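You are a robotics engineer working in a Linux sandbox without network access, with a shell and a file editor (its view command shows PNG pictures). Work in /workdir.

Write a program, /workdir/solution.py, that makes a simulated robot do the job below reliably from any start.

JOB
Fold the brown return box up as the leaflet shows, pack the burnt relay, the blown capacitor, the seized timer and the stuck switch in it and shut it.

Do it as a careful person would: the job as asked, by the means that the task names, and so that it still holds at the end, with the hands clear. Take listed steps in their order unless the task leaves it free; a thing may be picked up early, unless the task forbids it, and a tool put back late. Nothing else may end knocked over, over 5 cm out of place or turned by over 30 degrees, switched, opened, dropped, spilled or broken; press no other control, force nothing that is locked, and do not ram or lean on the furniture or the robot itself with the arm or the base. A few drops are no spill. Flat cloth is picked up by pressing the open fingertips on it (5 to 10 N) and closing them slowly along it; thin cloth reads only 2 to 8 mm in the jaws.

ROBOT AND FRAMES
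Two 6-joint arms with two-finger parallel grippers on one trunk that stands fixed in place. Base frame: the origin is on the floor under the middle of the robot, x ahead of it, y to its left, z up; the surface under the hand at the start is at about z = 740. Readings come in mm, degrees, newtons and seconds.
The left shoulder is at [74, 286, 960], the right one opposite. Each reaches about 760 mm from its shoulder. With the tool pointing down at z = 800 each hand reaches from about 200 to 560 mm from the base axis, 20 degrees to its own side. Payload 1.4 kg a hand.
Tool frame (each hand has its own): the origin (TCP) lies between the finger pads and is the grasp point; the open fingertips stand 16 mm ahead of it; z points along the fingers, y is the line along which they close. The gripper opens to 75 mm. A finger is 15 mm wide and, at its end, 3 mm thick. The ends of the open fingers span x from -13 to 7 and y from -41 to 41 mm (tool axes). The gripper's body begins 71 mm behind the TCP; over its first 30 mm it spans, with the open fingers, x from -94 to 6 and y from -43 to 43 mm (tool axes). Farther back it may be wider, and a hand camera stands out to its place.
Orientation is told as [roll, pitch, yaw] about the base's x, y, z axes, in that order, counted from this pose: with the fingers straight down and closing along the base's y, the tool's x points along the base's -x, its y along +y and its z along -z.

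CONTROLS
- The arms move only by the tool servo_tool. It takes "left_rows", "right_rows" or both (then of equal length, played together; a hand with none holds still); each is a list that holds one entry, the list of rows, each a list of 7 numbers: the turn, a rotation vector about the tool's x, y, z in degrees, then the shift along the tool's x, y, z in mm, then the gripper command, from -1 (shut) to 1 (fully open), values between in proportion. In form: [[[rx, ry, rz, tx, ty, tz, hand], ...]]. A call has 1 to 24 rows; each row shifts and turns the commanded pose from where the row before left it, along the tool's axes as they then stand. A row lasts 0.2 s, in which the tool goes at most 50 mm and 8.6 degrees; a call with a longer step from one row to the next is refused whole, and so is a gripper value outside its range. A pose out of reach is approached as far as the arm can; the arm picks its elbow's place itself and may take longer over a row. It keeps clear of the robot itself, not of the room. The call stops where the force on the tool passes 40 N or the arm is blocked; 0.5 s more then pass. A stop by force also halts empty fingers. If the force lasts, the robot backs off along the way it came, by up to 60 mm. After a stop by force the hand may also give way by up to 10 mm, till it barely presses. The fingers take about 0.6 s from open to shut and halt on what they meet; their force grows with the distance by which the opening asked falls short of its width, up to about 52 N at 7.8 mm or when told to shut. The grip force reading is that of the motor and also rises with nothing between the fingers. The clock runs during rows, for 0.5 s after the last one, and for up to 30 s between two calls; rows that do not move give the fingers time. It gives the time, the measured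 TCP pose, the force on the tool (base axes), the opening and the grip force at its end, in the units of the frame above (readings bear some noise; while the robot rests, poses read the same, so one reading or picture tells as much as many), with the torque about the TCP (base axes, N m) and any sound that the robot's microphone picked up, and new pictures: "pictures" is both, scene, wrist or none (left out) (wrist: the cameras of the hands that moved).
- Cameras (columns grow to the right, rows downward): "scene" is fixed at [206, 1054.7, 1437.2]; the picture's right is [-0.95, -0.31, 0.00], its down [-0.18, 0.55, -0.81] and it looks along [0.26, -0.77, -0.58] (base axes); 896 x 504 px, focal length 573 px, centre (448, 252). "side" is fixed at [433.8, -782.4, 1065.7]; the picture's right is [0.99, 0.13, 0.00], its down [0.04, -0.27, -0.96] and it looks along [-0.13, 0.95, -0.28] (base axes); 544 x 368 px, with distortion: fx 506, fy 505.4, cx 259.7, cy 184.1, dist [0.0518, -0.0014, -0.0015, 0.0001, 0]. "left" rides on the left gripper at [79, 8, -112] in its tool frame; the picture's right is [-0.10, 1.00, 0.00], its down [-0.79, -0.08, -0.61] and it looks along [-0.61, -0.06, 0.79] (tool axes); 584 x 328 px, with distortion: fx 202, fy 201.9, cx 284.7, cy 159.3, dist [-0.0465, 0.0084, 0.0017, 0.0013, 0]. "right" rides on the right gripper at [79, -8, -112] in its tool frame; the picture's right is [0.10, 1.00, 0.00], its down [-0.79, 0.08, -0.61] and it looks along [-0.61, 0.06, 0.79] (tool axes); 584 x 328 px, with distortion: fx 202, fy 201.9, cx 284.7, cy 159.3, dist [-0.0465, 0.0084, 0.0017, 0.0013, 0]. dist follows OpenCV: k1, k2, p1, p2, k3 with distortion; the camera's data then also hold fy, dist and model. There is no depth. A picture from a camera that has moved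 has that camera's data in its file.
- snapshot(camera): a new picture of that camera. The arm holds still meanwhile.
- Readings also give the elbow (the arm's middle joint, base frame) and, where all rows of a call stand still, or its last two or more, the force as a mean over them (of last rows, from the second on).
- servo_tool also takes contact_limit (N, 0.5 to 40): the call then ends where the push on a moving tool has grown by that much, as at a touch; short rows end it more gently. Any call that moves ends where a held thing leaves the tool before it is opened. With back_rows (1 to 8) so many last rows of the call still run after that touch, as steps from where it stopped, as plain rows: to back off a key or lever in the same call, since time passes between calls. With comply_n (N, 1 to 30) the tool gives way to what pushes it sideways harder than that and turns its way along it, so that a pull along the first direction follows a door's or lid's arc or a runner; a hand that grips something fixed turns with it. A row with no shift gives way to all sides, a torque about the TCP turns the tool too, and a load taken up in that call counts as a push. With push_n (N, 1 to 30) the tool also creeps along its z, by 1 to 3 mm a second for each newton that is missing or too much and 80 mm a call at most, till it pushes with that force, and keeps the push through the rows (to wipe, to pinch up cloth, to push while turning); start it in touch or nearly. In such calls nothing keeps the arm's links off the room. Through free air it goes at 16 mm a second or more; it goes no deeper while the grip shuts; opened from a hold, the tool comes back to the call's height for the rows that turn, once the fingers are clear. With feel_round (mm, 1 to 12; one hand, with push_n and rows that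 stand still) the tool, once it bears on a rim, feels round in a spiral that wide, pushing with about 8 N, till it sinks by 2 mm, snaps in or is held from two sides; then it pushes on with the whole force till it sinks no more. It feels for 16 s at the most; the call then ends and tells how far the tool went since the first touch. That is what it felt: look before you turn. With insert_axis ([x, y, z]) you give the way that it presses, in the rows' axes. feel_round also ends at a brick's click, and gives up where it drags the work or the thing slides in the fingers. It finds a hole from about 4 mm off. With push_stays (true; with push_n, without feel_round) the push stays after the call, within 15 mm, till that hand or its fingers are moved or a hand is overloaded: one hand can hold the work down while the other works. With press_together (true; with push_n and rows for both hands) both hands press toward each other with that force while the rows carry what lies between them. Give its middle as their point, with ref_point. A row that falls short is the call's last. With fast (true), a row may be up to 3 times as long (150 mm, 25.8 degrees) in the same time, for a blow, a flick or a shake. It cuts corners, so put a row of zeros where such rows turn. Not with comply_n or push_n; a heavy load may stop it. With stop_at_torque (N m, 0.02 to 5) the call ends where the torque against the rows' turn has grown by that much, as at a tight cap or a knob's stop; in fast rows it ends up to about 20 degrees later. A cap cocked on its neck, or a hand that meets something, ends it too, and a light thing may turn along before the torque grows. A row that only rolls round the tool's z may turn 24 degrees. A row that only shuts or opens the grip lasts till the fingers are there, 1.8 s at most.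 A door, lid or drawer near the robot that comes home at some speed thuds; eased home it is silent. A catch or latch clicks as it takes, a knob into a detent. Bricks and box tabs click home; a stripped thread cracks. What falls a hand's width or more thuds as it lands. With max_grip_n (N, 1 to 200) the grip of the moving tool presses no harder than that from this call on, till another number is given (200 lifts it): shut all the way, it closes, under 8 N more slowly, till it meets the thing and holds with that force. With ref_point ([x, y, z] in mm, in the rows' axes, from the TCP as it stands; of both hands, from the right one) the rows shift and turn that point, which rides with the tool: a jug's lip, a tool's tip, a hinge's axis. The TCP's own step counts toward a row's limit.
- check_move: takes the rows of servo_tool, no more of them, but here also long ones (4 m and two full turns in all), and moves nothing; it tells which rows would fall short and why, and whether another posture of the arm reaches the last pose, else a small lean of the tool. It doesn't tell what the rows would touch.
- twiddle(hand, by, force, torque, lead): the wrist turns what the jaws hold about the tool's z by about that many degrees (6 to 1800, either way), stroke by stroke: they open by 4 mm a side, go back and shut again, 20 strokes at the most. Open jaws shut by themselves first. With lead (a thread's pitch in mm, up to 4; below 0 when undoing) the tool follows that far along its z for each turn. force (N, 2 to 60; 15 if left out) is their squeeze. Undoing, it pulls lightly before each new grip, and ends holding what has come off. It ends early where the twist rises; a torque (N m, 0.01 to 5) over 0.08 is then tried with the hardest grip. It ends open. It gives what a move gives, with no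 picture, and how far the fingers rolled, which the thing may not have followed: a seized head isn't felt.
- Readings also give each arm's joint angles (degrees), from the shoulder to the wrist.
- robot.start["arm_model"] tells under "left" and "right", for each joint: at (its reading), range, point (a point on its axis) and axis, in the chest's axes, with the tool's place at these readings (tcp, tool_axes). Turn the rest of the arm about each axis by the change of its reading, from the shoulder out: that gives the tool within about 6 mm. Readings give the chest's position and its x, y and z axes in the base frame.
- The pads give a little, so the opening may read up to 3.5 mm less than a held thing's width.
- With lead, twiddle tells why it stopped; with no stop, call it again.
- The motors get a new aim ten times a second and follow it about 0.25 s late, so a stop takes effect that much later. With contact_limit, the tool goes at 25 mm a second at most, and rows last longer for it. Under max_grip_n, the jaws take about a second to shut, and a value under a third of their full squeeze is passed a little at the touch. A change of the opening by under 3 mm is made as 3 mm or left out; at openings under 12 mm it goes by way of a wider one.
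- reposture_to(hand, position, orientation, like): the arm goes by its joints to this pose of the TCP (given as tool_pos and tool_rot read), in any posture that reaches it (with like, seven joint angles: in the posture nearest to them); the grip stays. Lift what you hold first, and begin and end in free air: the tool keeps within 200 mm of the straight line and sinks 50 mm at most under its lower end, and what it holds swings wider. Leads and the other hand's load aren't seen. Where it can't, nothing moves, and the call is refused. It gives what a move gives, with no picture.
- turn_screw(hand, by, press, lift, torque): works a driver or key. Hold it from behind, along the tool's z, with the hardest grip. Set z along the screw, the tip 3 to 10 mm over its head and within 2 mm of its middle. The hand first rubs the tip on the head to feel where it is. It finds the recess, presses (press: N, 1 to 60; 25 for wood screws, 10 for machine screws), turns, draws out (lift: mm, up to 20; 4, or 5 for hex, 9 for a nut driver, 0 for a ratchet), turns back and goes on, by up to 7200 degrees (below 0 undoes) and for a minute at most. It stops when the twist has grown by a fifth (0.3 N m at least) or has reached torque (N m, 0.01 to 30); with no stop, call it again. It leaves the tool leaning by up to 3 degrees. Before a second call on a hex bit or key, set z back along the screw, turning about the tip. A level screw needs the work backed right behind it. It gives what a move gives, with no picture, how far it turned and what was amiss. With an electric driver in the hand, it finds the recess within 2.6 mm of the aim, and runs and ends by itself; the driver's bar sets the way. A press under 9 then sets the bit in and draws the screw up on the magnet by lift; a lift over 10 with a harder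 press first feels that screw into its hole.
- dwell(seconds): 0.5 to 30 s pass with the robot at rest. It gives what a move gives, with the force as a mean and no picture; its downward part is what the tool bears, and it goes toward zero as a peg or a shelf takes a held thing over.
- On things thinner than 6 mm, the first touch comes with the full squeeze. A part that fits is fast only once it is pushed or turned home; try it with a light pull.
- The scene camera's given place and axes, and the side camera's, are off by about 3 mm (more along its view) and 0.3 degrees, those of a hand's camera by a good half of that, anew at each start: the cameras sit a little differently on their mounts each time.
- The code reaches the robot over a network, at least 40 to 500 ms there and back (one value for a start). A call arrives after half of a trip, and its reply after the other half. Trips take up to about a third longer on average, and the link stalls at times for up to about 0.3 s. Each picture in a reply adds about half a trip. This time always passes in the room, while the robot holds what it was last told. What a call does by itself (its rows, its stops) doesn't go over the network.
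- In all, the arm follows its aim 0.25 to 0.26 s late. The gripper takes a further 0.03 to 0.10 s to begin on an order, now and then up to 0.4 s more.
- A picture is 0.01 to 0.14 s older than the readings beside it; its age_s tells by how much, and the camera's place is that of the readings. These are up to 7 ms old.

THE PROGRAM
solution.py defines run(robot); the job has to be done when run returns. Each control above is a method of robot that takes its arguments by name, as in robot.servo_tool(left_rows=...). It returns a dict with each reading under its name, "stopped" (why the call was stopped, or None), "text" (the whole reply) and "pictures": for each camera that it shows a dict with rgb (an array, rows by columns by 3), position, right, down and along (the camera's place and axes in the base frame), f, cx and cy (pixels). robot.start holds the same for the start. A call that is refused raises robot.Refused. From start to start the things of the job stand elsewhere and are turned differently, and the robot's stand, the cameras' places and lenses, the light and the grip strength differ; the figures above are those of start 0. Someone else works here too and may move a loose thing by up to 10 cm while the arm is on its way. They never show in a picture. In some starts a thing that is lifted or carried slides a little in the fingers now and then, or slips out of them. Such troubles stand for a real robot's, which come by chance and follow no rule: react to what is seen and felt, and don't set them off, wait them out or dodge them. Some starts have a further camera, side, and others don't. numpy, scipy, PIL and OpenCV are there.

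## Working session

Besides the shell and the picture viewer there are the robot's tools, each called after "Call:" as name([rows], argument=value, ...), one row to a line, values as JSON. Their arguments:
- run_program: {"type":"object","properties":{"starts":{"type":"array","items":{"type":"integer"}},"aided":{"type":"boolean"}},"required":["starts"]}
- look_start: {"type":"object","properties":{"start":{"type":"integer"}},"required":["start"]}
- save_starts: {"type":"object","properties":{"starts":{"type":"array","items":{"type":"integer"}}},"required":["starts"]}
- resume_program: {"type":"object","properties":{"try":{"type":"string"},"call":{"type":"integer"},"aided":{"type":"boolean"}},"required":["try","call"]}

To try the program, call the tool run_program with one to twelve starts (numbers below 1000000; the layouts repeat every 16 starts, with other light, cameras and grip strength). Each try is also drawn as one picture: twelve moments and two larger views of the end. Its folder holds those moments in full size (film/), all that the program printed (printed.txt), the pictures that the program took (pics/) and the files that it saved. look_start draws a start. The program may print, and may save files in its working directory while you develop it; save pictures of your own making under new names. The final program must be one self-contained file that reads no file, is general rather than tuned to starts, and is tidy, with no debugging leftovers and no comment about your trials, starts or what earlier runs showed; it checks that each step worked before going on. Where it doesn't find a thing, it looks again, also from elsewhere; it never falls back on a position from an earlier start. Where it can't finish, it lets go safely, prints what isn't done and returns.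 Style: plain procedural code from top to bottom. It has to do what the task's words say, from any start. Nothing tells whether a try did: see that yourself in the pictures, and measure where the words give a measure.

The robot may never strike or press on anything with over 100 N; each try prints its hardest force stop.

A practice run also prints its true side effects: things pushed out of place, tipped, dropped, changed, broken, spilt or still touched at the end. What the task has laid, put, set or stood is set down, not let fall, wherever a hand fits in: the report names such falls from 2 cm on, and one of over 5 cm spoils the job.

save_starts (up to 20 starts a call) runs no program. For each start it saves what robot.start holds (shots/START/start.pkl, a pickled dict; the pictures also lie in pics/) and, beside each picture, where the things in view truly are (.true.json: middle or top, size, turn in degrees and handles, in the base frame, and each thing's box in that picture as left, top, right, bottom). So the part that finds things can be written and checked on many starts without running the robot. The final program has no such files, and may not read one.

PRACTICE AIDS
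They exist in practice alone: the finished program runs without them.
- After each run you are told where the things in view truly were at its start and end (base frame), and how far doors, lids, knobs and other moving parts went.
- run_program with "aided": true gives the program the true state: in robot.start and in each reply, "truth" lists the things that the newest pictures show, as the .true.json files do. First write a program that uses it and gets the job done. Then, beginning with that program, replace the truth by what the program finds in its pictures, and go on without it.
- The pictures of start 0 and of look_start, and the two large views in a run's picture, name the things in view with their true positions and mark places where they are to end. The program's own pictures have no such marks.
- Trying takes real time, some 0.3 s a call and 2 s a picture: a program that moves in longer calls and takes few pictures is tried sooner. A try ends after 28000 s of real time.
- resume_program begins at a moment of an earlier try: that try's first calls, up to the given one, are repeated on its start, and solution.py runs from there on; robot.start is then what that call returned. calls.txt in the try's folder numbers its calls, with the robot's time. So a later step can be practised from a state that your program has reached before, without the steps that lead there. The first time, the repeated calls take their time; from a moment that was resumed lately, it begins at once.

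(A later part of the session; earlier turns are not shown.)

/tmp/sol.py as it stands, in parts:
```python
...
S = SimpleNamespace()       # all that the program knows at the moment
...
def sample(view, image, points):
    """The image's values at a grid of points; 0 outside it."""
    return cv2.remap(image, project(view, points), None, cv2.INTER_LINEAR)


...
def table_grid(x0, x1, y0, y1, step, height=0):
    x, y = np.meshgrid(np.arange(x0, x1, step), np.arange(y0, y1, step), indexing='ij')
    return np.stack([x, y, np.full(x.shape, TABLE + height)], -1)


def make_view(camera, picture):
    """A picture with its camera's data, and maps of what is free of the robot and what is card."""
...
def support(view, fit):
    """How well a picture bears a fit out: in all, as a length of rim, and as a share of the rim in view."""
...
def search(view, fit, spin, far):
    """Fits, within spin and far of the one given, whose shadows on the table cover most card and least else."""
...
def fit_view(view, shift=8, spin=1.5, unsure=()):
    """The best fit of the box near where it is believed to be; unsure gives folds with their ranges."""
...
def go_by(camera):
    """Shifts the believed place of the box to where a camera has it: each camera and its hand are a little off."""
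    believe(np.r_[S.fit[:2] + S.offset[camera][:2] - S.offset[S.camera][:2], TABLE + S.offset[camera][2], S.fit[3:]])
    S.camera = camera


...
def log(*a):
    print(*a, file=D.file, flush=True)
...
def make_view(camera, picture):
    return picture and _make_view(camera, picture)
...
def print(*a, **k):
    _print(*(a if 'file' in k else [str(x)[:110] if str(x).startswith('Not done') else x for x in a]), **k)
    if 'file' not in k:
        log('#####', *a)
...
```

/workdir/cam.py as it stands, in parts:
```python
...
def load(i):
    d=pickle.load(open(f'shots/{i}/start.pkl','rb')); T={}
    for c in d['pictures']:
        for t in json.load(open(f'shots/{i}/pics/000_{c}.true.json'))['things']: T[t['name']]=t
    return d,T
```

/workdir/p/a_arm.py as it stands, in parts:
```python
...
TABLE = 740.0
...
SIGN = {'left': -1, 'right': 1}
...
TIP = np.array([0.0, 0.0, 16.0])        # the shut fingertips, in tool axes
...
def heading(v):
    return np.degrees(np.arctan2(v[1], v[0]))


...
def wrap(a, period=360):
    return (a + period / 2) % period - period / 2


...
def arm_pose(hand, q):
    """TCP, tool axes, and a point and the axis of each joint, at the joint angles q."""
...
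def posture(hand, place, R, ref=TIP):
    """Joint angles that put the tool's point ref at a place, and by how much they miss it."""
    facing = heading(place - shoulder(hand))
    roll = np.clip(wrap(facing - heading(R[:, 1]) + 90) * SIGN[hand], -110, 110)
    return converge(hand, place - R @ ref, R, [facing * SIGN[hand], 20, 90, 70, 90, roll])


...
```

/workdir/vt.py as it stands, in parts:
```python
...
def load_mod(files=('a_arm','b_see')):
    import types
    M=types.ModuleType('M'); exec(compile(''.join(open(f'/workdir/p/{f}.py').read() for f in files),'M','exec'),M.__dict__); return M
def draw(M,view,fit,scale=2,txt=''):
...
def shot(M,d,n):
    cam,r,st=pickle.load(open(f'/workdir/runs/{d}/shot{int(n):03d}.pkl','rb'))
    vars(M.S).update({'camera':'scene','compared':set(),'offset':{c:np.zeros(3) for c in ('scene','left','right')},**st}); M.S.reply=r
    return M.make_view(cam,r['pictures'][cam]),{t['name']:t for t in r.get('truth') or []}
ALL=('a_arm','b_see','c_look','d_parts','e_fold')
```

```bash
cd /workdir && python3 - <<'EOF'
import pickle,numpy as np
exec(open('p/a_arm.py').read())
B=pickle.load(open('/tmp/B.pkl','rb'))
rows=[]
for h,p,R,why in B:
    if p[2]>TABLE+46: continue
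    s=SIGN[h]; z=R[:,2]; yaw=heading(-R[:,0])
    rows.append((p[0],why,h[0],p[1]*s,p[2]-TABLE,wrap(yaw)*s,np.degrees(np.arcsin(z[0])),np.degrees(np.arcsin(z[1]))*s))
rows.sort()
print('x why hand y*s z yaw*s tiltx tilty*s')
for r in rows[:45]: print('%4.0f %s %s %5.0f %3.0f %5.0f %4.0f %4.0f'%r)
print(len(rows))
up=[r for r in rows if abs(r[6])<13 and abs(r[7])<13]
for r in sorted(up,key=lambda r:r[5]): print('   %4.0f %s %s %5.0f %3.0f %5.0f %4.0f %4.0f'%r)
EOF
grep -h "meet the robot" runs/059_start167/log.txt | head -2 | cut -c1-300; python3 -c "
import pickle; o=pickle.load(open('/workdir/runs/060_start8/probe.pkl','rb')); print(o[0][3]); print(o[1][3])"
```

```text
x why hand y*s z yaw*s tiltx tilty*s
 150 body r  -281   3     1  -20  -25
 153 body l  -315   3    -9  -26  -15
 154 body r  -286   3     6  -24    3
 159 body r  -294   3     5  -15   22
 162 body l  -327  20    -4  -18   27
 163 body l  -283   3   -17  -25   20
 167 body l  -272   3    10  -15    4
 168 body l  -321   3    -7  -13    2
 168 body l  -131   3    24  -23    4
 168 body r  -329  20   -16  -25  -27
 172 body l  -137   3   -13  -12  -12
 174 body l  -174  20   -10  -13   37
 175 body l  -127   3   -14   -9  -16
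 175 body r  -224  20    25  -25   -9
 177 body l  -255  45    12  -11  -24
 177 body l   -23  45   -16  -25   29
 177 body r  -288   3     3   -9  -11
 177 body r  -217  20    29  -23   27
 177 body r  -213  20    29  -22   24
 182 body r  -226  20    24  -14   -2
 183 body l  -196  20    33  -18   13
 183 body r  -264  20    12   -7   28
 184 body r   -73   3    19   -5    6
 184 body r    28   3   -30  -16   20
 185 body l  -195   3    33  -15   -2
 185 body r  -173   3    34  -19  -26
 186 body l  -298   3    83  -30   23
 186 body l  -191  45    34  -21   19
 186 body l  -119  45   -25  -17   -7
 186 body l   -92   3   -17    1    3
 186 body l   -33   3   -37  -17    6
 186 body r  -298   3     1   -7    7
 186 body r  -234  20    20   -6  -17
 186 body r  -142  45   -12    3    3
 186 body r   -74   3    53  -26   20
 189 body r   -25  20   -32  -10    3
 190 body r  -271  45    -7   -8   -7
 191 body l  -299   3    28   -6    6
 191 body l  -276   3     8   -5   -5
 192 body l  -157   3   -29   -8   34
 193 body l  -230  20   -24   -2  -12
 193 body l  -198  20    66  -27   16
 193 body r  -161   3    39  -21   28
 194 body l  -268  45    10   -1  -19
 194 body l  -236   3    21   -1    1
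208
    258 body l  -326   3  -116   -2   -0
    217 body l  -257  45   -91   -8    3
    217 body r  -329  20   -76   -7    7
    222 body l  -142   3   -69   -2    9
    231 body r  -157   3   -63    5   -4
    247 body r  -259   3   -62   10   -3
    211 body r  -101  20   -55   -6   -2
    204 body l   -83  45   -48   -7   -5
    210 body r   -13   3   -45   -2    6
    208 body l    38  45   -40    1    0
    194 body r  -198   3   -39  -10  -11
    203 body r  -288  45   -34   -0    0
    189 body r   -25  20   -32  -10    3
    193 body l  -230  20   -24   -2  -12
    258 body r  -315   3   -23    4   -2
    203 body l   -74  20   -19   12   11
    186 body l   -92   3   -17    1    3
    172 body l  -137   3   -13  -12  -12
    186 body r  -142  45   -12    3    3
    207 body r  -329  45   -10   -3    5
    195 body r  -328  20    -9   -2   -3
    202 body r  -297   3    -8   -1   10
    168 body l  -321   3    -7  -13    2
    190 body r  -271  45    -7   -8   -7
    213 body r  -319  20    -6    4    3
    203 body l  -315  20    -5   -0   -8
    213 body r  -297  45     1   -0  -12
    186 body r  -298   3     1   -7    7
    285 body l  -290   3     2    9   12
    177 body r  -288   3     3   -9  -11
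    263 body r  -286   3     5    5   -8
    191 body l  -276   3     8   -5   -5
    274 body l     9   3    14    7    7
    254 body l   -84   3    18    3    2
    184 body r   -73   3    19   -5    6
    209 body r  -219   3    20    5   -6
    194 body l  -236   3    21   -1    1
    199 body l  -217  20    26    1    6
    191 body l  -299   3    28   -6    6
    199 body r  -194   3    32   -2    7
    195 body l  -189   3    33   -5   -1
    204 body l  -183  20    35   -0    0
    202 body r  -179  45    35   -2   10
    211 body r  -248   3    38   -9   12
    203 body l  -153  20    41   -5    7
    213 body l   -44  20    44    1   -4
    204 body l  -129   3    45   -7  -12
    231 body r  -128   3    45    3    3
    213 body r  -124   3    46    0    2
    204 body r  -116  45    47   -5   10
    213 body r  -115   3    47   -0    4
    217 body l  -279   3    51    0    1
    213 body l   -76   3    53   -4   -5
    230 body l   -77  20    53    9    1
    220 body l   -62  20    54    1    0
    217 body r   -53  20    55   -1    4
    231 body l   -19  45    59    8   -5
    222 body l  -271  45    61   -0   -6
    221 body l  -238  45    63   -2  -11
    222 body r  -191  20    63   -1   -6
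    222 body r  -283   3    64    0   -1
    226 body l  -271   3    64    2    2
    217 body r  -238   3    67   -7   -7
    208 body l   -98   3    70  -13   -5
    218 body r  -152  45    83   -6   -1
    225 body l  -158  45    88   -1    5
    219 body r  -288  45    89   -6    3
    231 body l   -29   3    94   -1    1
    231 body l   -88  20    96   -4   -1
    231 body r  -315   3    99   -6   -6
    256 body l  -114  20    99   11  -11
    248 body r  -182  20   104   -0   -1
    249 body l  -135   3   114   -6   -1
    266 body l   -40  20   116    4   -3
    267 body l   -99   3   120    3   -0
    240 body l   -44  45   122   -8    3
    267 body l   -46   3   129   -2    2
    281 body l  -175   3   141    4   -9
    291 body r  -144  20   154   12    2
      !! ["right hand out of reach, approached as far as the arm can: row 21 (row 21: the arm would meet the robot's body; short by 7.0 mm and 1.0 degrees)", "stopped in row 22 (right hand): the arm was blocked (arm near the robot's body); the commanded pose is now the measured one"]
      !! ["right hand out of reach, approached as far as the arm can: row 1 (row 1: the arm would meet the robot's body; short by 16.0 mm and 2.0 degrees)"]
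left hand would fall short: row 12, 13, 14, 15, 16, 17, 18, 19, 20, 21, 22, 23, 24 (row 12: the arm would meet the robot's body; short by 3.0 mm and 0.0 degrees; no clear posture reaches the last pose from here)
right hand would fall short: row 14, 15, 16, 17, 18, 19, 20, 21, 22, 23, 24 (row 14: the arm would meet the robot's body; short by 7.0 mm and 0.0 degrees; no clear posture reaches the last pose from here)
```

```bash
cd /workdir && for s in 160 164 140 167 149 169; do echo "--- $s"; grep -B1 "robot's body" runs/059_start$s/log.txt | grep -v "^--" | python3 -c "
import sys,re,collections
L=sys.stdin.read().split('\n'); c=collections.Counter()
for a,b in zip(L[::2],L[1::2]): c[a.split()[2]+' '+re.search(r'(left|right)',b)[1]+' short%d'%(int(float((re.search(r'short by (\S+)',b) or [0,0])[1]))//20*20)]+=1
print(c.most_common(6))"; grep "PARTS" runs/059_start$s/log.txt | tail -1 | cut -c1-220; done; ./lg 059_start160 0 30 all | cut -c1-200 | head -40
```

```text
--- 160
[('take_part>go right short0', 5), ('take_part>go right short20', 1)]
        PARTS swi(204,-94,67) | TRUE rel(618,-333,750,3,0) cap(545,-334,750,-177,0) tim(618,-260,751,3,0) swi(207,-96,750,-111,0)
--- 164
[('take_part>go right short0', 16), ('park_parts>take_part right short0', 10)]
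        PARTS cap(217,-189,68) tim(312,-300,341) | TRUE rel(224,-179,750,71,0) cap(618,-332,750,-175,0) tim(334,-288,751,-14,0) swi(219,-88,750,-77,0)
--- 140
[('draw_into_reach>go right short0', 6), ('inspect>go right short0', 2)]
        PARTS cap(183,-105,94) | TRUE rel(191,-116,750,93,0) cap(631,-257,750,-95,0) tim(546,-330,751,-5,0) swi(619,-329,750,-2,0)
--- 167
[('rest>go left short20', 5), ('inspect>go right short0', 2), ('rest>go left short0', 1)]
        PARTS | TRUE rel(623,-336,750,-174,0) cap(619,-264,750,7,0) tim(183,7,751,178,0) swi(182,100,750,-120,0)
--- 149
[('park_parts>take_part right short0', 84)]
        PARTS cap(248,-213,134) | TRUE rel(532,-332,750,176,0) cap(245,-226,750,130,0) tim(605,-264,751,178,0) swi(590,-332,750,180,0)
--- 169
[('park_parts>take_part right short0', 90)]
        PARTS swi(308,-48,177) | TRUE rel(203,123,750,79,0) cap(440,-155,750,-32,0) tim(348,54,751,68,0) swi(312,-45,750,175,0)
===== 0 find the box after call 0
 | LOCATE scene True  box(339,117,740,3) 
SPOTS (318,-75) (435,-251) (516,-107) (211,-74) | TRUE rel(310,-73,750,96,0) cap(442,-248,750,-79,0) tim(530,-114,751,115,0) swi(207,-96,750,-111,0)
===== 1 clear the table after call 0
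1 go L(-310,-106,191) e(-1,1,1) F(2,0,0)
2 go R(190,-31,98) e(0,1,3) F(0,-1,1) o75
PARTS rel(307,-72,95) | TRUE rel(310,-73,750,96,0) cap(442,-248,750,-79,0) tim(530,-114,751,115,0) swi(207,-96,750,-111,0)
4 go R(180,-42,49) e(-2,1,2) F(0,1,1) o75
PARTS rel(307,-73,92) | TRUE rel(310,-73,750,96,0) cap(442,-248,750,-79,0) tim(530,-114,751,115,0) swi(207,-96,750,-111,0)
6 take_part R(184,-43,4) e(-1,1,6) F(2,-1,6) o60
7 grip R(184,-51,3) e(-1,-8,6) F(1,-2,7) o32
8 carry R(183,-45,40) e(-1,-2,-4) F(1,0,-3) o32
9 carry R(464,257,29) e(-2,-1,0) F(1,-4,0) o32
10 put_down R(467,260,4) e(-1,1,12) F(0,2,4) o32
11 release R(468,259,58) e(1,-1,-6) F(0,0,0) o48
12 go R(234,163,93) e(1,-1,-3) F(0,-2,0) o75
PARTS tim(526,-112,113) | TRUE rel(618,-333,750,3,0) cap(442,-248,750,-79,0) tim(530,-114,751,115,0) swi(207,-96,750,-111,0)
14 go R(234,173,51) e(0,1,4) F(-1,0,1) o75
PARTS tim(528,-115,113) | TRUE rel(618,-333,750,3,0) cap(442,-248,750,-79,0) tim(530,-114,751,115,0) swi(207,-96,750,-111,0)
16 take_part R(237,175,5) e(-1,1,7) F(-1,1,5) o72
17 grip R(238,172,4) e(0,-2,7) F(-1,2,3) o44
18 carry R(238,170,38) e(0,-4,-7) F(0,0,-2) o44
19 carry R(391,260,33) e(-3,-2,4) F(0,0,-1) o44
20 put_down R(395,264,4) e(-2,1,11) F(-1,0,2) o44
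21 release R(394,263,61) e(0,0,-3) F(0,-1,-1) o60
22 go R(185,-137,97) e(2,1,1) F(0,2,0) o75
PARTS swi(204,-93,63) | TRUE rel(618,-333,750,3,0) cap(442,-248,750,-79,0) tim(618,-260,751,3,0) swi(207,-96,750,-111,0)
24 go R(210,-140,75) e(11,12,28) F(-1,-1,0) o75
!! ["right hand out of reach, : row 10 (row 10: the arm would meet the robot's body; short by 2.0 mm and 5.0 degrees)"]
25 go R(210,-140,75) e(11,12,28) F(0,-1,0) o75
!! ["right hand out of reach, : row 1 (row 1: the arm would meet the robot's body; short by 3.0 mm and 6.0 degrees)"]
##### Trouble when trying to clear the table: the right hand was stopped on its way.
26 go R(494,-122,185) e(1,0,-1) F(0,1,1) o75
27 go R(530,-153,188) e(1,0,-2) F(1,2,-1) o59
28 s:  box(341,112,741,4) | LOCATE scene True  box(338,117,740,3) 
29 go R(376,73,93) e(3,-4,-1) F(1,-1,0) o75
PARTS cap(429,-248,94) | TRUE rel(618,-333,750,3,0) cap(442,-248,750,-79,0) tim(618,-260,751,3,0) swi(207,-96,750,-111,0)
```

```bash
cd /workdir && cat > t22.py <<'EOF'
import pickle,numpy as np
exec(open('p/a_arm.py').read())
from scipy.optimize import least_squares
B=[b for b in pickle.load(open('/tmp/B.pkl','rb'))]
isb=np.array([b[3]=='body' for b in B])
P=np.array([b[1]-b[2]@TIP for b in B]); Rs=np.array([b[2] for b in B]); sg=np.array([SIGN[b[0]] for b in B])
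def spheres(x):
    return np.array([[x[1],x[2],x[3],x[4]],[x[1],-x[2],x[3],x[4]],[x[5],0,x[6],x[7]],[x[8],0,x[9],x[10]]])
def dist(x):
    C=spheres(x); w=P[:,None]+np.einsum('nij,kj->nki',Rs,C[:,:3])
    dx,dz=w[...,0]-120,w[...,2]-x[0]
    d=np.hypot(np.maximum(dx,0),np.maximum(dz,0))+np.minimum(np.maximum(dx,dz),0)-C[:,3]
    return d.min(1),d.argmin(1)
def res(x):
    d=dist(x)[0]; return np.where(isb,d,np.minimum(d,0))
rng=np.random.default_rng(0); best=None
for it in range(30):
    x0=np.array([860,0,40,0,40,-38,-63,110,100,-124,45.])+rng.normal(0,12,11)*(it>0)
    r=least_squares(lambda x:np.r_[res(x),0.01*(x-x0)],x0,loss='soft_l1',f_scale=2,max_nfev=80)
    if best is None or r.cost<best.cost: best=r
d,k=dist(best.x); print(best.cost,best.x.round(),np.bincount(k[isb]),np.percentile(d[isb],[0,2,10,50,80,90,95,98,100]).round(1))
for i in np.argsort(-d*isb)[:26]:
    h,p,R,_=B[i]; s=SIGN[h]; z=R[:,2]; q,_=posture(h,p,R); at=arm_pose(h,q)[2]
    print(h[0],round(d[i]),k[i],(p*[1,s,1]).round(),'yaw %.0f tilt %.0f %.0f'%(wrap(heading(-R[:,0]))*s,np.degrees(np.arcsin(z[0])),np.degrees(np.arcsin(z[1]))*s),q.round(),((P[i]+R@[100,0,-124])*[1,s,1]).round())
EOF
python3 t22.py
```

```text
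6217.117187048481 [ 854.   13.   47.    8.   38.  -38.  -78.  116.  108. -129.   38.] [ 59  63 172  74] [-25.9 -16.1  -9.3   0.2   6.7  26.   46.6  54.8  72.2]
l 72 2 [ 264. -238.  870.] yaw -4 tilt 19 10 [  9. -22. 145.  36.  83.  12.] [ 123. -256.  967.]
r 67 1 [ 177. -204.  950.] yaw 25 tilt 3 31 [  8. -31. 133.  70.  60. -20.] [  84. -317. 1040.]
l 66 1 [ 226. -272.  910.] yaw 9 tilt 12 2 [ 10. -25. 135.  58.  90.   0.] [ 101. -293. 1027.]
l 65 1 [ 249. -243.  870.] yaw 16 tilt 14 19 [  3. -21. 144.  41.  71. -13.] [ 125. -315.  964.]
l 64 1 [ 213. -244.  910.] yaw 13 tilt 9 32 [-11. -23. 139.  60.  56. -28.] [  99. -341.  994.]
r 62 2 [ 274. -247.  870.] yaw -26 tilt 25 26 [-14. -20. 150.  29.  59.  13.] [ 128. -265.  958.]
l 61 0 [ 168. -262.  950.] yaw -60 tilt 6 2 [ -4. -38. 133.  80.  88.  57.] [ 105. -180. 1088.]
r 56 0 [ 213. -307.  910.] yaw -0 tilt 10 -19 [ 18. -22. 136.  63. 111.  19.] [  91. -260. 1022.]
l 53 0 [ 219. -240.  950.] yaw -75 tilt 38 13 [-22. -65. 151.  60.  64.  62.] [ 106. -175. 1063.]
r 52 1 [ 212. -307.  950.] yaw -81 tilt 30 -24 [ 25. -55. 142.  72. 125.  91.] [ 128. -166. 1004.]
l 52 0 [ 141. -204.  950.] yaw 27 tilt -1 23 [ 20. -35. 134.  74.  68.  -8.] [  55. -305. 1060.]
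l 52 0 [ 207. -271.  910.] yaw 5 tilt 12 34 [-24. -21. 139.  65.  54. -35.] [  83. -356.  994.]
l 50 0 [ 200. -249.  950.] yaw -60 tilt 34 -11 [ 42. -53. 141.  72. 121.  91.] [  78. -146. 1015.]
l 49 3 [ 258. -254.  835.] yaw 16 tilt 18 -1 [ 19. -15. 148.  31.  97.   3.] [ 123. -277.  939.]
r 48 1 [ 220. -317.  870.] yaw -6 tilt -0 -4 [ -3. -11. 136.  55.  94.   3.] [ 121. -298. 1009.]
l 47 0 [ 222. -324.  910.] yaw -31 tilt 14 0 [-17. -29. 138.  57.  85.  14.] [ 104. -274. 1024.]
l 47 1 [ 211. -192.  910.] yaw 31 tilt 9 17 [ 26. -26. 137.  53.  79.  -5.] [ 106. -282. 1012.]
r 47 1 [ 202. -303.  950.] yaw -69 tilt 31 19 [-57. -35. 142.  73.  53.  14.] [  95. -256. 1076.]
l 47 2 [ 234. -315.  835.] yaw -4 tilt 4 -18 [ 11.  -5. 142.  43. 109.  16.] [ 125. -264.  958.]
r 46 1 [ 173. -253.  950.] yaw -34 tilt 7 30 [-29. -26. 136.  79.  60.   6.] [  75. -269. 1091.]
r 41 1 [ 231. -239.  870.] yaw -21 tilt 4 39 [-19.   1. 140.  51.  52.   2.] [ 131. -292. 1000.]
r 38 2 [ 234. -309.  805.] yaw -3 tilt 3 2 [ -5.  -2. 145.  34.  88.  -2.] [ 127. -308.  940.]
r 37 2 [ 227. -302.  805.] yaw -1 tilt -1 2 [ -2.   0. 144.  37.  88.  -1.] [ 129. -305.  946.]
r 37 0 [ 180. -276.  910.] yaw 8 tilt 0 -2 [ 12. -23. 135.  68.  92.   4.] [  81. -286. 1050.]
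r 36 0 [ 180. -268.  910.] yaw 11 tilt 1 -1 [ 15. -23. 135.  68.  91.   4.] [  80. -284. 1049.]
l 36 1 [ 168. -250.  910.] yaw 16 tilt -4 5 [ 15. -21. 135.  69.  84.  -0.] [  82. -290. 1054.]
```

```bash
cd /workdir && ./lg 059_start166 325 385 | cut -c1-200
```

```text
325 roll_front R(4,-71,11) e(3,-2,0) F(-2,-3,-2) o20 IW=85 FW=89 WT=81 LFe=90 RFe=90 BW=3 LBe=86 RBe=74 RS=90 LS=90 box(377,-177,742,82 t0)
326 roll_front R(3,-75,11) e(2,-3,0) F(1,0,-1) o16 FW=90 IW=109 WT=70 LFe=90 RFe=90 BW=3 RBe=74 LBe=86 RS=90 LS=90 box(377,-177,741,82 t0)
!! ['stopped in row 2 (right hand): the held thing left the tool
327 roll_front L(18,35,5) e(42,-53,87) F(-3,2,21) FW=90 IW=109 WT=70 LFe=90 RFe=90 BW=3 RBe=74 LBe=86 RS=90 LS=90 box(377,-177,741,82 t0)
328 roll_front R(2,-79,11) e(1,-4,0) F(-3,0,1) o20 FW=90 IW=109 WT=70 LFe=90 RFe=90 BW=2 LBe=86 RBe=74 RS=90 LS=90 box(377,-180,742,81 t0)
!! ['stopped in row 2 (right hand): the held thing left the tool
329 roll_front L(18,32,6) e(42,-54,89) F(-1,2,18) FW=90 IW=109 WT=71 LFe=90 RFe=90 BW=2 LBe=86 RBe=74 RS=90 LS=90 box(378,-180,741,81 t0)
330 grip R(2,-80,11) e(0,-1,0) F(1,-1,0) o9
332 seat_tabs R(3,-79,25) e(-1,1,-2) F(2,0,-2) o20 IW=109 FW=90 WT=70 LFe=90 RFe=90 BW=2 LBe=86 RBe=74 RS=90 LS=90 box(378,-180,741,81 t0)
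333 grip R(3,-80,25) e(-1,0,-2) F(0,1,0) o9
334 seat_tabs R(2,-81,20) e(11,8,44) F(0,0,30) o9 IW=100 FW=90 WT=80 LFe=90 RFe=90 BW=2 LBe=86 RBe=74 RS=90 LS=90 box(378,-180,741,80 t0)
!! ['heard: click, click']
335 seat_tabs R(5,-80,23) e(2,1,4) F(0,0,0) o20 IW=99 FW=90 WT=80 LFe=90 RFe=90 BW=2 LBe=86 RBe=74 RS=90 LS=90 box(378,-180,741,80 t0)
340 seat_tabs R(2,-77,69) e(-1,2,-1) F(0,0,0) o41 WT=80 IW=99 FW=90 LFe=90 RFe=90 LS=90 RS=90 LBe=86 RBe=74 BW=2 box(377,-180,741,80 t0)
341 settle R(4,-76,68) e(1,3,3) F(3,1,0) o41
342 seat_tabs R(-2,-77,53) e(45,-3,48) F(-3,1,35) o41 WT=86 IW=93 FW=90 LFe=90 RFe=90 LS=90 RS=90 LBe=86 RBe=74 BW=2 box(377,-180,742,80 t0)
343 seat_tabs R(1,-79,94) e(-2,-1,-3) F(0,0,-2) o41 WT=86 IW=93 FW=89 LFe=90 RFe=90 LS=90 RS=90 LBe=86 RBe=74 BW=2 box(377,-180,741,80 t0)
344 r: WT=86 IW=93 FW=89 LS=90 RS=90 box(377,-180,741,80) |  RBe=85 box(379,-177,739,82) 0.97
===== 11 bend the back wall after call 344
346 r:  box(377,-180,741,80) |  LS=96 RBe=84 box(377,-169,741,81) 0.98
347 take_wall R(-92,37,28) e(2,3,2) F(0,-1,2) o41
348 settle R(-92,35,27) e(2,4,1) F(-1,1,0) o41
349 grip R(-90,36,27) e(4,4,1) F(0,-1,1) o2
350 rock R(-88,75,64) e(2,-23,43) F(-1,-7,11) o2
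351 rock R(-85,42,35) e(6,7,7) F(0,3,5) o2
353 r: WT=81 IW=98 box(375,-175,741,77) |  WT=90 IW=90 LS=99 RBe=84 box(375,-165,741,77) 0.93
##### Trouble when trying to bend the back wall: the back wall did not bend.
355 s:  box(375,-175,741,77) | LOCATE scene False WT=90 IW=90 LS=99 RBe=84 box(367,-160,740,77) 
357 r:  box(375,-175,741,77) | LOCATE right True WT=89 IW=89 RBe=82 box(371,-171,737,78) 
359 r:  box(375,-175,741,77) |  WT=88 IW=88 LBe=91 RS=94 RBe=82 box(385,-171,740,78) 0.90
360 take_wall R(91,1,28) e(0,3,3) F(0,1,0) o40
361 grip R(92,-1,26) e(0,2,1) F(-1,-1,1) o2
362 slide R(87,19,26) e(2,0,-1) F(2,1,0) o2
363 settle R(85,18,27) e(3,0,-2) F(2,1,0) o2
365 r:  box(376,-173,741,85) |  FW=85 WT=89 IW=89 LBe=91 RBe=82 box(384,-167,737,88) 0.95
367 r:  box(376,-173,741,85) |  FW=85 WT=89 IW=89 LS=99 LBe=91 RBe=83 box(375,-164,742,87) 0.94
368 take_wall R(-93,37,28) e(2,3,2) F(-2,-1,2) o40
369 grip R(-91,37,27) e(4,4,1) F(-1,0,2) o2
370 rock R(-91,71,68) e(0,-26,46) F(-2,-6,12) o2
371 rock R(-86,41,35) e(6,6,7) F(-1,2,7) o2
373 r: WT=77 IW=102 RBe=79 box(372,-169,741,82) |  FW=85 WT=89 IW=89 LS=100 LBe=91 RBe=84 box(370,-162,741,84) 0.92
##### Trouble when trying to bend the back wall: the back wall did not bend.
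375 s:  box(372,-169,741,82) | LOCATE scene False FW=85 WT=89 IW=89 LS=100 LBe=91 box(362,-156,740,84) 
377 r:  box(372,-169,741,82) | LOCATE right True WT=89 IW=89 LBe=91 RBe=84 box(369,-161,737,84) 
379 r:  box(372,-169,741,82) |  WT=89 IW=89 LBe=91 box(376,-158,738,84) 0.98
380 take_wall R(-92,35,27) e(2,3,2) F(1,0,1) o40
381 grip R(-90,36,26) e(4,4,1) F(-1,1,1) o2
382 rock R(-88,87,55) e(3,-11,33) F(0,-3,9) o2
383 rock R(-86,39,29) e(5,4,1) F(1,1,0) o2
385 r: BW=15 RBe=86 box(373,-166,741,81) |  WT=89 IW=89 BW=15 LS=98 RBe=83 box(372,-162,741,83) 0.89
===== 12 fold the right wing after call 385
```

```bash
cd /workdir && ./lg 059_start166 461 520 all | cut -c1-200 | sed 's/| TRUE/|/'
```

```text
461 s:  box(374,-170,741,85) | LOCATE scene True WT=84 IW=87 LFe=95 box(376,-163,740,85) 
461 s:  box(374,-170,741,85) |  WT=84 IW=87 LFe=95 box(384,-173,736,85) 0.25
===== 16 pack the parts after call 461
462 go L(-218,575,206) e(-1,-2,12) F(2,1,1)
463 go R(169,-73,100) e(-2,2,0) F(-2,0,-1) o75
PARTS rel(552,-268,-179) tim(620,-263,364) swi(563,-342,182) rel(623,-341,166) | rel(546,-263,750,177,0) cap(618,-336,750,177,0) tim(610,-263,751,-4,0) swi(556,-336,750,-3,0)
465 go R(176,-79,51) e(-1,2,1) F(-3,0,-1) o75
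PARTS tim(617,-261,360) swi(560,-337,179) par(520,-199,17) | rel(524,-190,750,-178,0) cap(618,-336,750,177,0) tim(610,-263,751,-4,0) swi(556,-336,750,-3,0)
467 go R(174,-79,97) e(-1,2,-2) F(5,1,0) o75
PARTS tim(619,-263,360) swi(563,-341,184) rel(523,-197,-173) par(624,-334,7) | rel(524,-190,750,-178,0) cap(618,-336,750,177,0) tim(610,-263,751,-4,0) swi(556,-336,750,-3,0)
469 go R(246,-71,54) e(1,-1,4) F(0,0,0) o75
PARTS tim(616,-262,363) rel(625,-339,178) | rel(524,-190,750,-178,0) cap(618,-336,750,177,0) tim(610,-263,751,-4,0) swi(556,-336,750,-3,0)
471 take_part R(244,-70,11) e(3,0,10) F(2,1,4) o72
472 grip R(246,-73,10) e(4,-4,9) F(-1,0,2) o45
473 carry R(239,-72,41) e(-4,-2,-10) F(-6,-1,-1) o45
474 carry R(42,32,71) e(0,0,-4) F(-2,-1,0) o45
476 s:  box(374,-170,741,85) | LOCATE scene False WT=84 IW=87 LFe=95 box(372,-163,740,85) 
477 go R(-136,-268,187) e(0,1,-3) F(2,-2,-1) o45
478 s:  box(374,-170,741,85) | LOCATE scene False WT=84 IW=87 LFe=95 box(372,-163,740,85) 
479 go R(-72,7,208) e(1,0,-2) F(-2,-1,-1) o75
!! ['heard: thud']
480 r:  box(361,-169,741,83) | LOCATE right True WT=84 IW=87 LFe=95 LW=95 box(361,-162,738,88) 
480 r:  box(361,-169,741,83) | failed WT=84 IW=87 LFe=95 LW=95 box(361,-162,738,88) 
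##### Trouble when trying to pack the parts: the box was lost from sight.
481 carry R(265,-89,39) e(2,0,6) F(-4,0,1) o75
482 put_down R(264,-88,8) e(2,1,12) F(0,-1,5) o74
483 release R(263,-89,63) e(-1,-1,-5) F(-1,0,-1) o75
484 release R(236,-91,129) e(2,1,2) F(2,0,0) o75
485 go R(-131,-266,194) e(3,-2,3) F(-1,1,0) o63
486 s:  box(361,-169,741,83) | LOCATE scene False WT=84 IW=87 LFe=95 box(349,-152,740,88) 
487 go R(-48,-2,214) e(1,-2,4) F(1,1,0) o75
488 r:  box(361,-169,741,83) | LOCATE right True WT=86 IW=88 LW=95 box(360,-159,738,87) 
489 go R(260,-88,104) e(-1,1,7) F(-2,1,0) o75
PARTS rel(628,-345,176) | rel(524,-190,750,-178,0) cap(618,-336,750,177,0) tim(340,-141,753,-109,177) swi(556,-336,750,-3,0)
491 go R(283,-171,55) e(1,0,7) F(0,1,1) o75
PARTS cap(621,-339,-184) | rel(524,-190,750,-178,0) cap(618,-336,750,177,0) tim(340,-141,753,-109,177) swi(556,-336,750,-3,0)
493 take_part R(276,-169,8) e(2,-2,9) F(0,1,1) o60
494 settle R(276,-167,9) e(4,-3,10) F(7,0,0) o60
495 grip R(277,-167,8) e(5,-3,9) F(5,0,2) o34
496 carry R(272,-166,46) e(-2,0,-2) F(-2,0,-2) o34
497 carry R(41,30,74) e(-1,-2,0) F(-2,-2,0) o34
498 r:  box(361,-169,741,83) |  WT=85 IW=89 RFe=85 box(366,-170,739,86) 0.65
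499 carry R(43,31,40) e(1,-1,6) F(0,0,1) o34
500 put_down R(46,33,10) e(5,0,12) F(-5,-2,6) o34
501 release R(44,31,69) e(-1,-2,-1) F(-1,0,-1) o50
502 go R(194,-153,103) e(1,0,7) F(-2,0,1) o75
PARTS swi(555,-342,179) | rel(524,-190,750,-178,0) cap(403,-144,753,174,0) tim(340,-142,753,-109,177) swi(556,-336,750,-3,0)
504 go R(204,-160,53) e(2,0,7) F(-4,0,0) o75
PARTS swi(553,-340,-180) | rel(524,-190,750,-178,0) cap(403,-144,753,174,0) tim(340,-142,753,-109,177) swi(556,-336,750,-3,0)
506 take_part R(202,-157,5) e(3,-1,8) F(1,0,1) o54
507 grip R(202,-157,4) e(3,0,7) F(-1,0,3) o26
508 carry R(199,-158,46) e(-1,-1,0) F(6,0,-2) o26
509 carry R(-35,30,74) e(0,-2,2) F(-2,-2,1) o26
510 r:  box(362,-170,741,83) |  WT=85 IW=89 RFe=85 box(366,-164,740,86) 0.81
511 carry R(-34,30,37) e(2,-2,4) F(0,0,1) o26
512 put_down R(-33,31,26) e(4,-3,31) F(-4,-2,25) o26
513 release R(-35,30,85) e(-2,-1,-1) F(0,-1,0) o42
514 go R(-11,-17,96) e(-1,-2,1) F(-1,0,2) o75
515 r:  box(362,-170,741,83) |  WT=85 IW=88 LFe=95 RFe=85 box(361,-170,738,86) 0.75
PARTS cap(402,-139,173) swi(332,-128,177) | rel(524,-190,750,-178,0) cap(403,-144,753,174,0) tim(339,-144,753,-107,176) swi(330,-137,774,-6,4)
516 go_both L(-88,315,217) e(-5,-1,5) F(3,-2,-1) o75 R(-62,13,214) e(1,-3,2) F(-2,-1,-2) o75
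520 go L(-190,576,205) e(-4,-3,12) F(-2,-1,-1) o40
SPOTS (483,-174) (357,-249) (455,-238) (685,-363) | rel(524,-190,750,-178,0) cap(403,-144,753,174,0) tim(339,-144,753,-107,176) swi(330,-137,774,-6,4)
```

```bash
cd /workdir && cat > ears.py <<'EOF'
import re,sys,glob
for d in sys.argv[1:]:
  for d in sorted(glob.glob(f'runs/{d}*')):
    L=open(d+'/log.txt').read().split('\n'); step=-1; out={}
    for i,l in enumerate(L):
        m=re.match(r'===== (\d+)',l)
        if m: step=int(m[1])
        if step in (6,7,8,9) and ' TRUE' in l and i+1<len(L):
            k={6:'RFe',7:'LFe',8:'RBe',9:'LBe'}[step]
            t=re.search(k+r'=(\S+)',l); f=re.search(k+r'=(\S+)',L[i+1])
            out.setdefault(k,[]).append('%s/%s'%(t[1] if t else 0,f[1] if f else 0))
        if step==10 and ' TRUE' in l and 'Be=' in l: out['end']=re.findall(r'[LR]Be=\S+',l)
    if out: print(d[5:],' '.join(k+':'+' '.join(v[1:] if k!='end' else v) for k,v in out.items()))
EOF
python3 ears.py 059 056 054; ./lg 059_start166 265 280 | cut -c1-150; ./lg 059_start175 254 269 | cut -c1-150
```

```text
059_start130 RFe:-41/-41 27/28 87/89 LFe:-37/-39 24/25 89/94 RBe:-41/-42 23/22 87/88 LBe:-31/-28 32/32 89/92 end:RBe=86 LBe=89
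059_start166 RFe:-41/-42 30/30 91/103 LFe:-39/-38 27/27 89/94 RBe:-39/-34 25/24 87/90 LBe:-38/-29 26/26 87/89 end:LBe=86 RBe=74
059_start170 RFe:-28/-26 28/28 88/86 LFe:-39/-39 -39/-40 21/22 88/93 RBe:-28/-26 33/35 88/87 LBe:-39/-38 30/28 86/87 end:RBe=88 LBe=86
059_start174 RFe:-40/-39 27/28 89/102 LFe:-39/-39 27/28 88/89 RBe:-40/-40 25/24 89/92 LBe:-39/-40 25/24 89/90 end:LBe=89 RBe=88
059_start175 RFe:-37/-37 -37/-36 27/28 87/87 87/88 LFe:-39/-39 -39/-39 34/34 34/30 90/90 90/88 RBe:-37/-41 25/25 86/86 LBe:-34/-31 22/22 88/90 end:LBe=88 RBe=71
056_start130 RFe:-38/-39 26/27 87/88 LFe:-38/-39 26/26 89/92 RBe:-38/-40 20/20 88/88 LBe:-38/-35 30/28 90/94 end:LBe=88 RBe=87
056_start131 RFe:-39/-41 24/26 88/94 LFe:-39/-44 29/31 86/87 RBe:-39/-38 26/26 85/85 LBe:-39/-41 24/24 86/87 end:LBe=85 RBe=84
056_start140 RFe:-40/-44 30/31 88/92 LFe:-39/-39 28/29 87/90 RBe:-40/-44 21/20 86/90 LBe:-35/-32 24/25 90/93 end:LBe=90 RBe=78
054_start104 RFe:88/89 88/89 88/89 LFe:-40/-42 21/22 20/26 20/26 20/26 20/26 20/26 20/24 20/22
===== 8 fold in the right back ear after call 265
267 l:  box(387,-12,741,-2) |  RFe=100 box(392,-3,738,-1) 0.97
268 pin L(-46,-23,2) e(31,21,38) F(1,2,15)
269 r:  box(387,-12,742,-2) |  RFe=100 RBe=-34 box(387,-12,738,-1) 0.96
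270 swing_ear R(113,111,28) e(-2,1,4) F(-2,2,1) o50
271 grip R(113,112,26) e(-2,1,2) F(-1,0,2) o2
272 swing_ear R(48,97,31) e(-6,15,5) F(-2,4,2) o2
274 r: RBe=25 box(387,-11,741,-2) |  RFe=99 RBe=24 box(391,-6,741,-1) 0.96
275 pinch_ear R(129,126,69) e(-1,-2,-2) F(-1,1,0) o60
276 pinch_ear R(99,57,23) e(-4,5,0) F(-1,3,1) o60
277 pinch_ear R(90,48,24) e(-1,3,-1) F(1,-1,1) o10
278 pinch_ear R(82,95,71) e(1,-1,-4) F(-2,3,-1) o50
279 r: RBe=87 RS=83 box(387,-11,741,-2) |  RS=83 RFe=99 RBe=90 box(389,-8,739,-1) 0.88
===== 9 fold in the left back ear after call 280
===== 8 fold in the right back ear after call 254
256 l:  box(421,-3,741,-2) |   box(419,-2,739,-4) 0.88
257 pin L(-44,-20,0) e(30,28,40) F(1,-2,15)
258 r: LS=81 box(421,-3,741,-2) |  LS=86 box(426,-1,740,-2) 0.91
259 swing_ear R(117,107,29) e(0,2,1) F(-1,0,0) o50
260 grip R(112,108,27) e(-4,4,-1) F(-1,-2,-1) o2
261 swing_ear R(53,89,28) e(0,8,3) F(-1,3,0) o2
263 r: RBe=25 box(422,-3,741,-1) |  RBe=25 box(426,1,740,-2) 0.77
264 pinch_ear R(128,127,68) e(-1,0,-3) F(-1,-2,1) o60
265 pinch_ear R(101,57,18) e(-2,5,-4) F(-1,3,-1) o60
266 pinch_ear R(89,50,21) e(-1,5,-4) F(1,-1,0) o15
267 pinch_ear R(82,98,66) e(1,1,-9) F(0,0,0) o50
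268 r: RBe=86 RS=80 box(422,-3,741,-1) |  RS=80 RBe=86 box(424,2,740,-2) 0.91
===== 9 fold in the left back ear after call 269
```

```bash
cd /workdir && for s in 059_start166 059_start175 056_start140; do python3 - <<EOF
import re
L=open('runs/$s/log.txt').read().split('\n'); step=-1; last=None; prev=''
for l in L:
    m=re.match(r'===== (\d+)',l)
    if m: step=int(m[1])
    t=re.search(r'RBe=(\S+)',l)
    if step in (9,10) and t and 'FIT' not in l and 'LOCATE' not in l:
        if last is not None and abs(int(t[1])-last)>2: print('$s',last,'->',t[1],'\n   ',prev[:130],'\n   ',l[:130])
        last=int(t[1])
    if re.match(r'\d+ \d',l): prev=l
EOF
done; ./lg 059_start175 284 358 | sed 's/ [A-Za-z]\{2,3\}=[-0-9]*\( [A-Za-z]\{2,3\}=[-0-9]*\)\{5,\}//' | cut -c1-150
```

```text
059_start166 87 -> 75 
    315 2851/644 roll_front>pin r17 L(-3,28,-1) e(38,-55,89) F(-0,2,19) o0  
    316     roll_front>look right TRUE BW=3 LBe=86 RBe=75 RS=88 LS=87 RFe=89 FW=24 LFe=88 box(377,-177,741,82 t0)
059_start175 85 -> 77 
    306 2930/648 roll_front>pin r17 L(-5,25,2) e(39,-62,91) F(-1,3,21) o0  
    307     roll_front>look right TRUE LBe=88 RBe=77 LS=90 RS=91 LFe=89 RFe=86 FW=22 box(379,-175,741,88 t0)
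059_start175 77 -> 73 
    318 3084/684 roll_front>pin r17 L(-2,28,0) e(40,-60,89) F(-2,2,21) o0  
    319     roll_front>look right TRUE LBe=88 RBe=73 RS=91 LS=90 LFe=89 RFe=87 FW=22 box(380,-175,741,88 t0)
056_start140 86 -> 81 
    394 2581/704 roll_front>pin r18 L(-1,28,-1) e(39,-54,86) F(-3,4,21) o0  
    395     roll_front>look right TRUE BW=4 LBe=90 RBe=81 LS=87 RS=91 FW=21 RFe=87 LFe=86 box(374,-176,741,84 t0)
===== 10 fold the front wall after call 284
287 r:  box(422,-3,741,-1) |   box(424,2,738,-3) 0.96
288 take_wall R(91,0,28) e(0,1,1) F(1,-2,0) o40
289 grip R(93,-2,25) e(1,-1,-2) F(1,0,0) o2
290 slide R(172,55,25) e(2,0,-6) F(-1,0,1) o2
291 settle R(171,54,27) e(3,-2,-7) F(1,-3,0) o2
294 s:  box(379,-170,741,89) | LOCATE scene True RS=79 box(378,-171,740,89) 
294 s:  box(379,-170,741,89) |  RS=79 box(379,-159,739,89) 0.09
296 r:  box(379,-170,741,89) |   box(376,-167,738,89) 0.78
297 take_wall R(-94,-33,29) e(0,3,1) F(1,0,1) o40
298 settle R(-92,-34,27) e(0,4,1) F(-1,0,1) o40
299 grip R(-91,-35,27) e(0,3,0) F(1,0,1) o2
300 rock R(-90,-80,56) e(15,7,12) F(0,1,9) o2
301 rock R(-92,-36,28) e(0,-1,0) F(0,-2,1) o2
305 l: LS=90 FW=23 box(379,-174,741,88) |  LS=83 box(378,-179,738,88) 0.92
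306 pin L(-5,25,2) e(39,-62,91) F(-1,3,21)
308 s:  box(379,-175,741,88) | LOCATE scene False FW=27 LS=83 RS=82 RBe=85 box(378,-186,740,88) 
313 s: RS=85 box(379,-175,742,88) | LOCATE scene True FW=27 box(378,-177,740,88) 
313 s: RS=85 box(379,-175,742,88) | failed FW=27 RS=83 box(378,-177,740,88) 
##### Trouble when trying to fold the front wall: the box was lost from sight.
314 s:  box(379,-175,742,88) | LOCATE scene True FW=27 box(378,-177,740,88) 
317 l:  box(379,-175,742,88) |  RBe=84 box(379,-176,740,88) 0.90
318 pin L(-2,28,0) e(40,-60,89) F(-2,2,21)
319 r: RBe=73 RS=91 box(380,-175,741,88) |  RS=87 RBe=84 box(382,-168,739,88) 0.70
320 get_under R(1,-210,2) e(-1,0,12) F(2,-4,5)
321 get_under R(-4,-170,3) e(-4,-2,-2) F(-1,-1,-1)
322 roll_front R(-2,-112,83) e(-1,-7,-5) F(1,-3,0) box(380,-175,741,88 t0)
323 roll_front R(2,-69,49) e(5,-13,2) F(2,-5,4) o46 box(380,-175,741,88 t0)
324 roll_front R(2,-73,44) e(5,-10,7) F(0,-5,6) o34 box(380,-175,741,88 t0)
325 roll_front R(2,-75,37) e(6,-9,12) F(0,-5,10) o27 box(380,-175,741,88 t0)
326 roll_front R(1,-73,25) e(4,-14,14) F(-1,-5,9) o27 box(380,-175,741,88 t0)
327 roll_front R(1,-74,11) e(5,-10,13) F(-1,-2,6) o27 box(380,-175,741,88 t0)
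328 roll_front R(0,-78,12) e(0,-9,-1) F(0,0,0) o22 box(380,-175,742,88 t0)
!! ['stopped in row 2 (right hand): the held thing left the tool
329 roll_front L(0,15,7) e(41,-62,93) F(-1,1,0) box(380,-175,742,88 t0)
!! ['stopped in row 1 (right hand): the held thing left the tool
330 roll_front R(0,-73,13) e(-1,-1,0) F(2,-1,1) o16 box(380,-168,741,88 t0)
!! ['stopped in row 2 (right hand): the held thing left the tool
331 roll_front L(-3,18,2) e(36,-60,87) F(-3,2,20) box(379,-168,741,88 t0)
332 roll_front R(0,-77,12) e(-1,-2,-1) F(-1,0,0) o10 box(380,-168,742,88 t0)
!! ['stopped in row 2 (right hand): the held thing left the tool
333 roll_front L(-4,16,1) e(37,-59,87) F(-4,4,20) box(379,-168,741,88 t0)
334 grip R(0,-77,12) e(0,0,0) F(-1,0,0) o9
336 seat_tabs R(1,-76,27) e(-1,0,-3) F(0,0,-1) o20 box(380,-168,741,88 t0)
337 grip R(1,-77,27) e(0,-1,-3) F(1,0,0) o9
338 seat_tabs R(0,-78,22) e(15,6,50) F(-1,0,30) o9 box(380,-168,741,88 t0)
!! ['heard: click, click']
339 seat_tabs R(2,-77,26) e(1,1,4) F(0,0,1) o20 box(380,-168,741,88 t0)
344 seat_tabs R(1,-75,72) e(1,-1,0) F(3,1,0) o40 box(379,-167,741,88 t0)
345 settle R(1,-74,69) e(2,0,2) F(0,1,0) o40
346 seat_tabs R(-9,-73,45) e(46,-8,44) F(-1,1,28) o40 box(379,-167,742,88 t0)
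347 seat_tabs R(-2,-74,97) e(-2,1,-3) F(-2,-2,0) o40 box(379,-167,742,88 t0)
348 r: WT=89 IW=90 FW=89 RFe=90 box(379,-167,742,88) |  RBe=84 box(378,-167,738,88) 0.89
===== 11 bend the back wall after call 348
351 s:  box(379,-167,742,88) | LOCATE scene True FW=84 RBe=85 box(379,-169,740,88) 
351 s:  box(379,-167,742,88) |  FW=84 RBe=85 box(381,-157,739,88) 0.40
352 take_wall R(-91,37,29) e(2,2,3) F(0,0,2) o40
353 grip R(-92,37,29) e(1,3,3) F(0,0,2) o2
354 rock R(-91,79,53) e(0,-18,31) F(-1,-6,7) o2
355 rock R(-87,37,34) e(4,2,6) F(0,3,4) o2
358 s:  box(384,-165,741,89) | LOCATE scene True FW=84 RBe=84 box(384,-169,740,89) 
358 s:  box(384,-165,741,89) |  FW=84 RBe=84 box(386,-157,739,89) 0.38
===== 12 fold the right wing after call 358
```

```bash
cd /workdir && cat > fitv.py <<'EOF'
"""fitv.py TRY n... : refit shots with present code from the TRUE state and draw card map"""
import sys
from vt import *
M=load_mod(ALL); S=M.S
ims=[]
for n in sys.argv[2:]:
    d=sys.argv[1]
    if ':' in n: d,n=n.split(':')
    v,T=shot(M,d,n)
    M.go_by(v.camera)
    f=M.fit_view(v,14,4); s=M.support(v,f)
    a=cv2.resize(draw(M,v,f,1,'%s %s %.2f of %d'%(d[-3:],n,s[2],s[1])),(584,328))
    b=cv2.resize(cv2.cvtColor((255*v.card).astype(np.uint8),cv2.COLOR_GRAY2BGR),(584,328))
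    ims.append(np.hstack([a,b]))
cv2.imwrite('v/sv.png',np.vstack(ims))
EOF
python3 fitv.py 059_start175 293 307 350
```

```text
(no output)
```

View /workdir/v/sv.png

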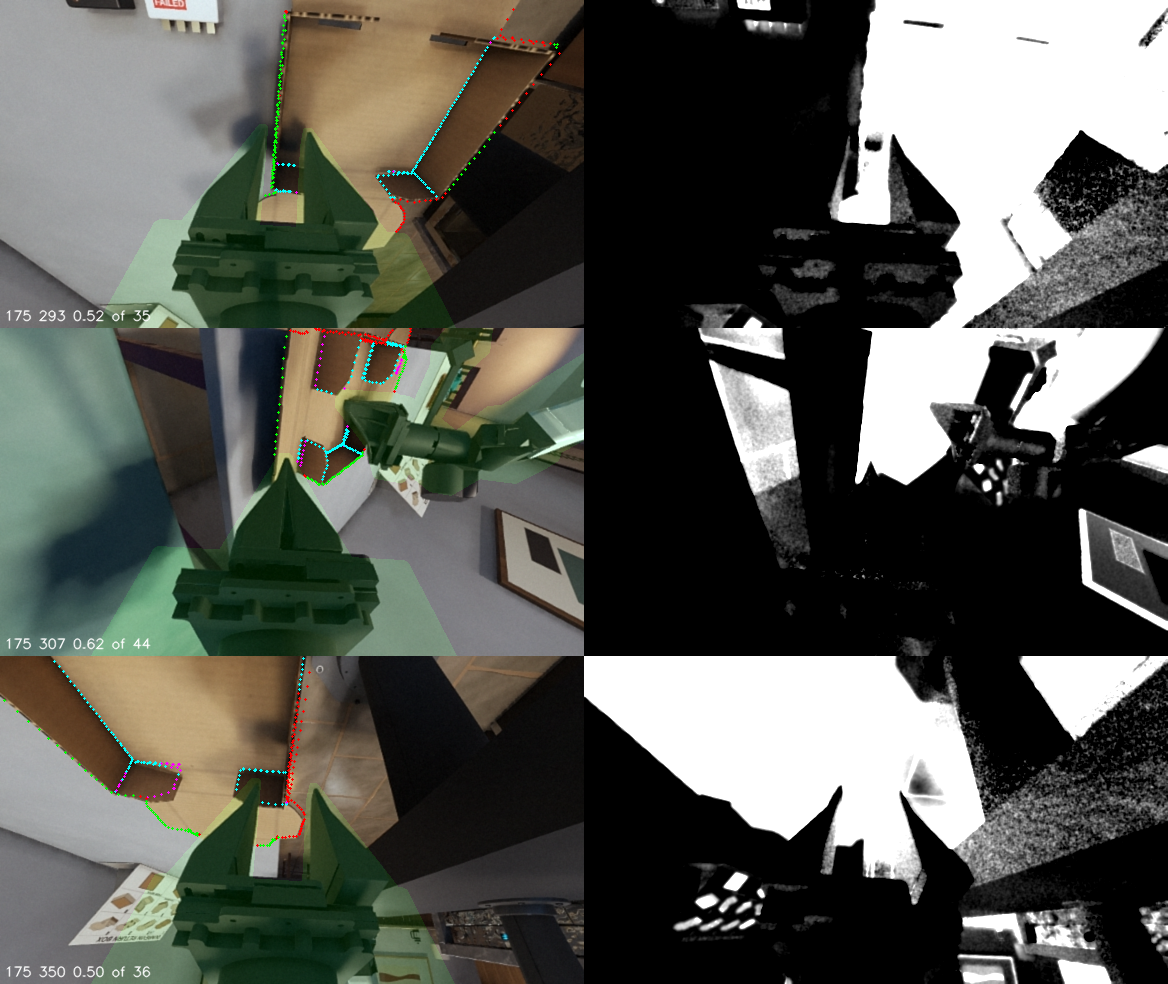

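```bash
cd /workdir && python3 - <<'EOF'
from vt import *
M=load_mod(ALL); S=M.S
ims=[]
for s in range(16):
    r=pickle.load(open(f'shots/{s}/start.pkl','rb')); S.reply=r
    v=M.make_view('scene',r['pictures']['scene'])
    g=M.table_grid(100,500,-500,500,4)
    im=cv2.cvtColor(M.sample(v,v.rgb,g),cv2.COLOR_RGB2BGR)[::-1,::-1].copy()
    im=cv2.resize(im,None,fx=1.2,fy=1.6)
    for x in (150,200,250,300,350,400):
        k=int((500-x)/2.5); cv2.line(im,(0,k),(10,k),(0,0,255),1); cv2.line(im,(290,k),(300,k),(0,0,255),1); cv2.putText(im,str(x),(12,k+4),cv2.FONT_HERSHEY_SIMPLEX,0.3,(0,255,255),1,cv2.LINE_AA)
    cv2.putText(im,str(s),(4,14),cv2.FONT_HERSHEY_SIMPLEX,0.5,(0,255,0),1,cv2.LINE_AA); ims.append(im)
cv2.imwrite('v/sv.png',np.vstack([np.hstack(ims[i:i+4]) for i in range(0,16,4)]))
EOF
```

```text
(no output)
```

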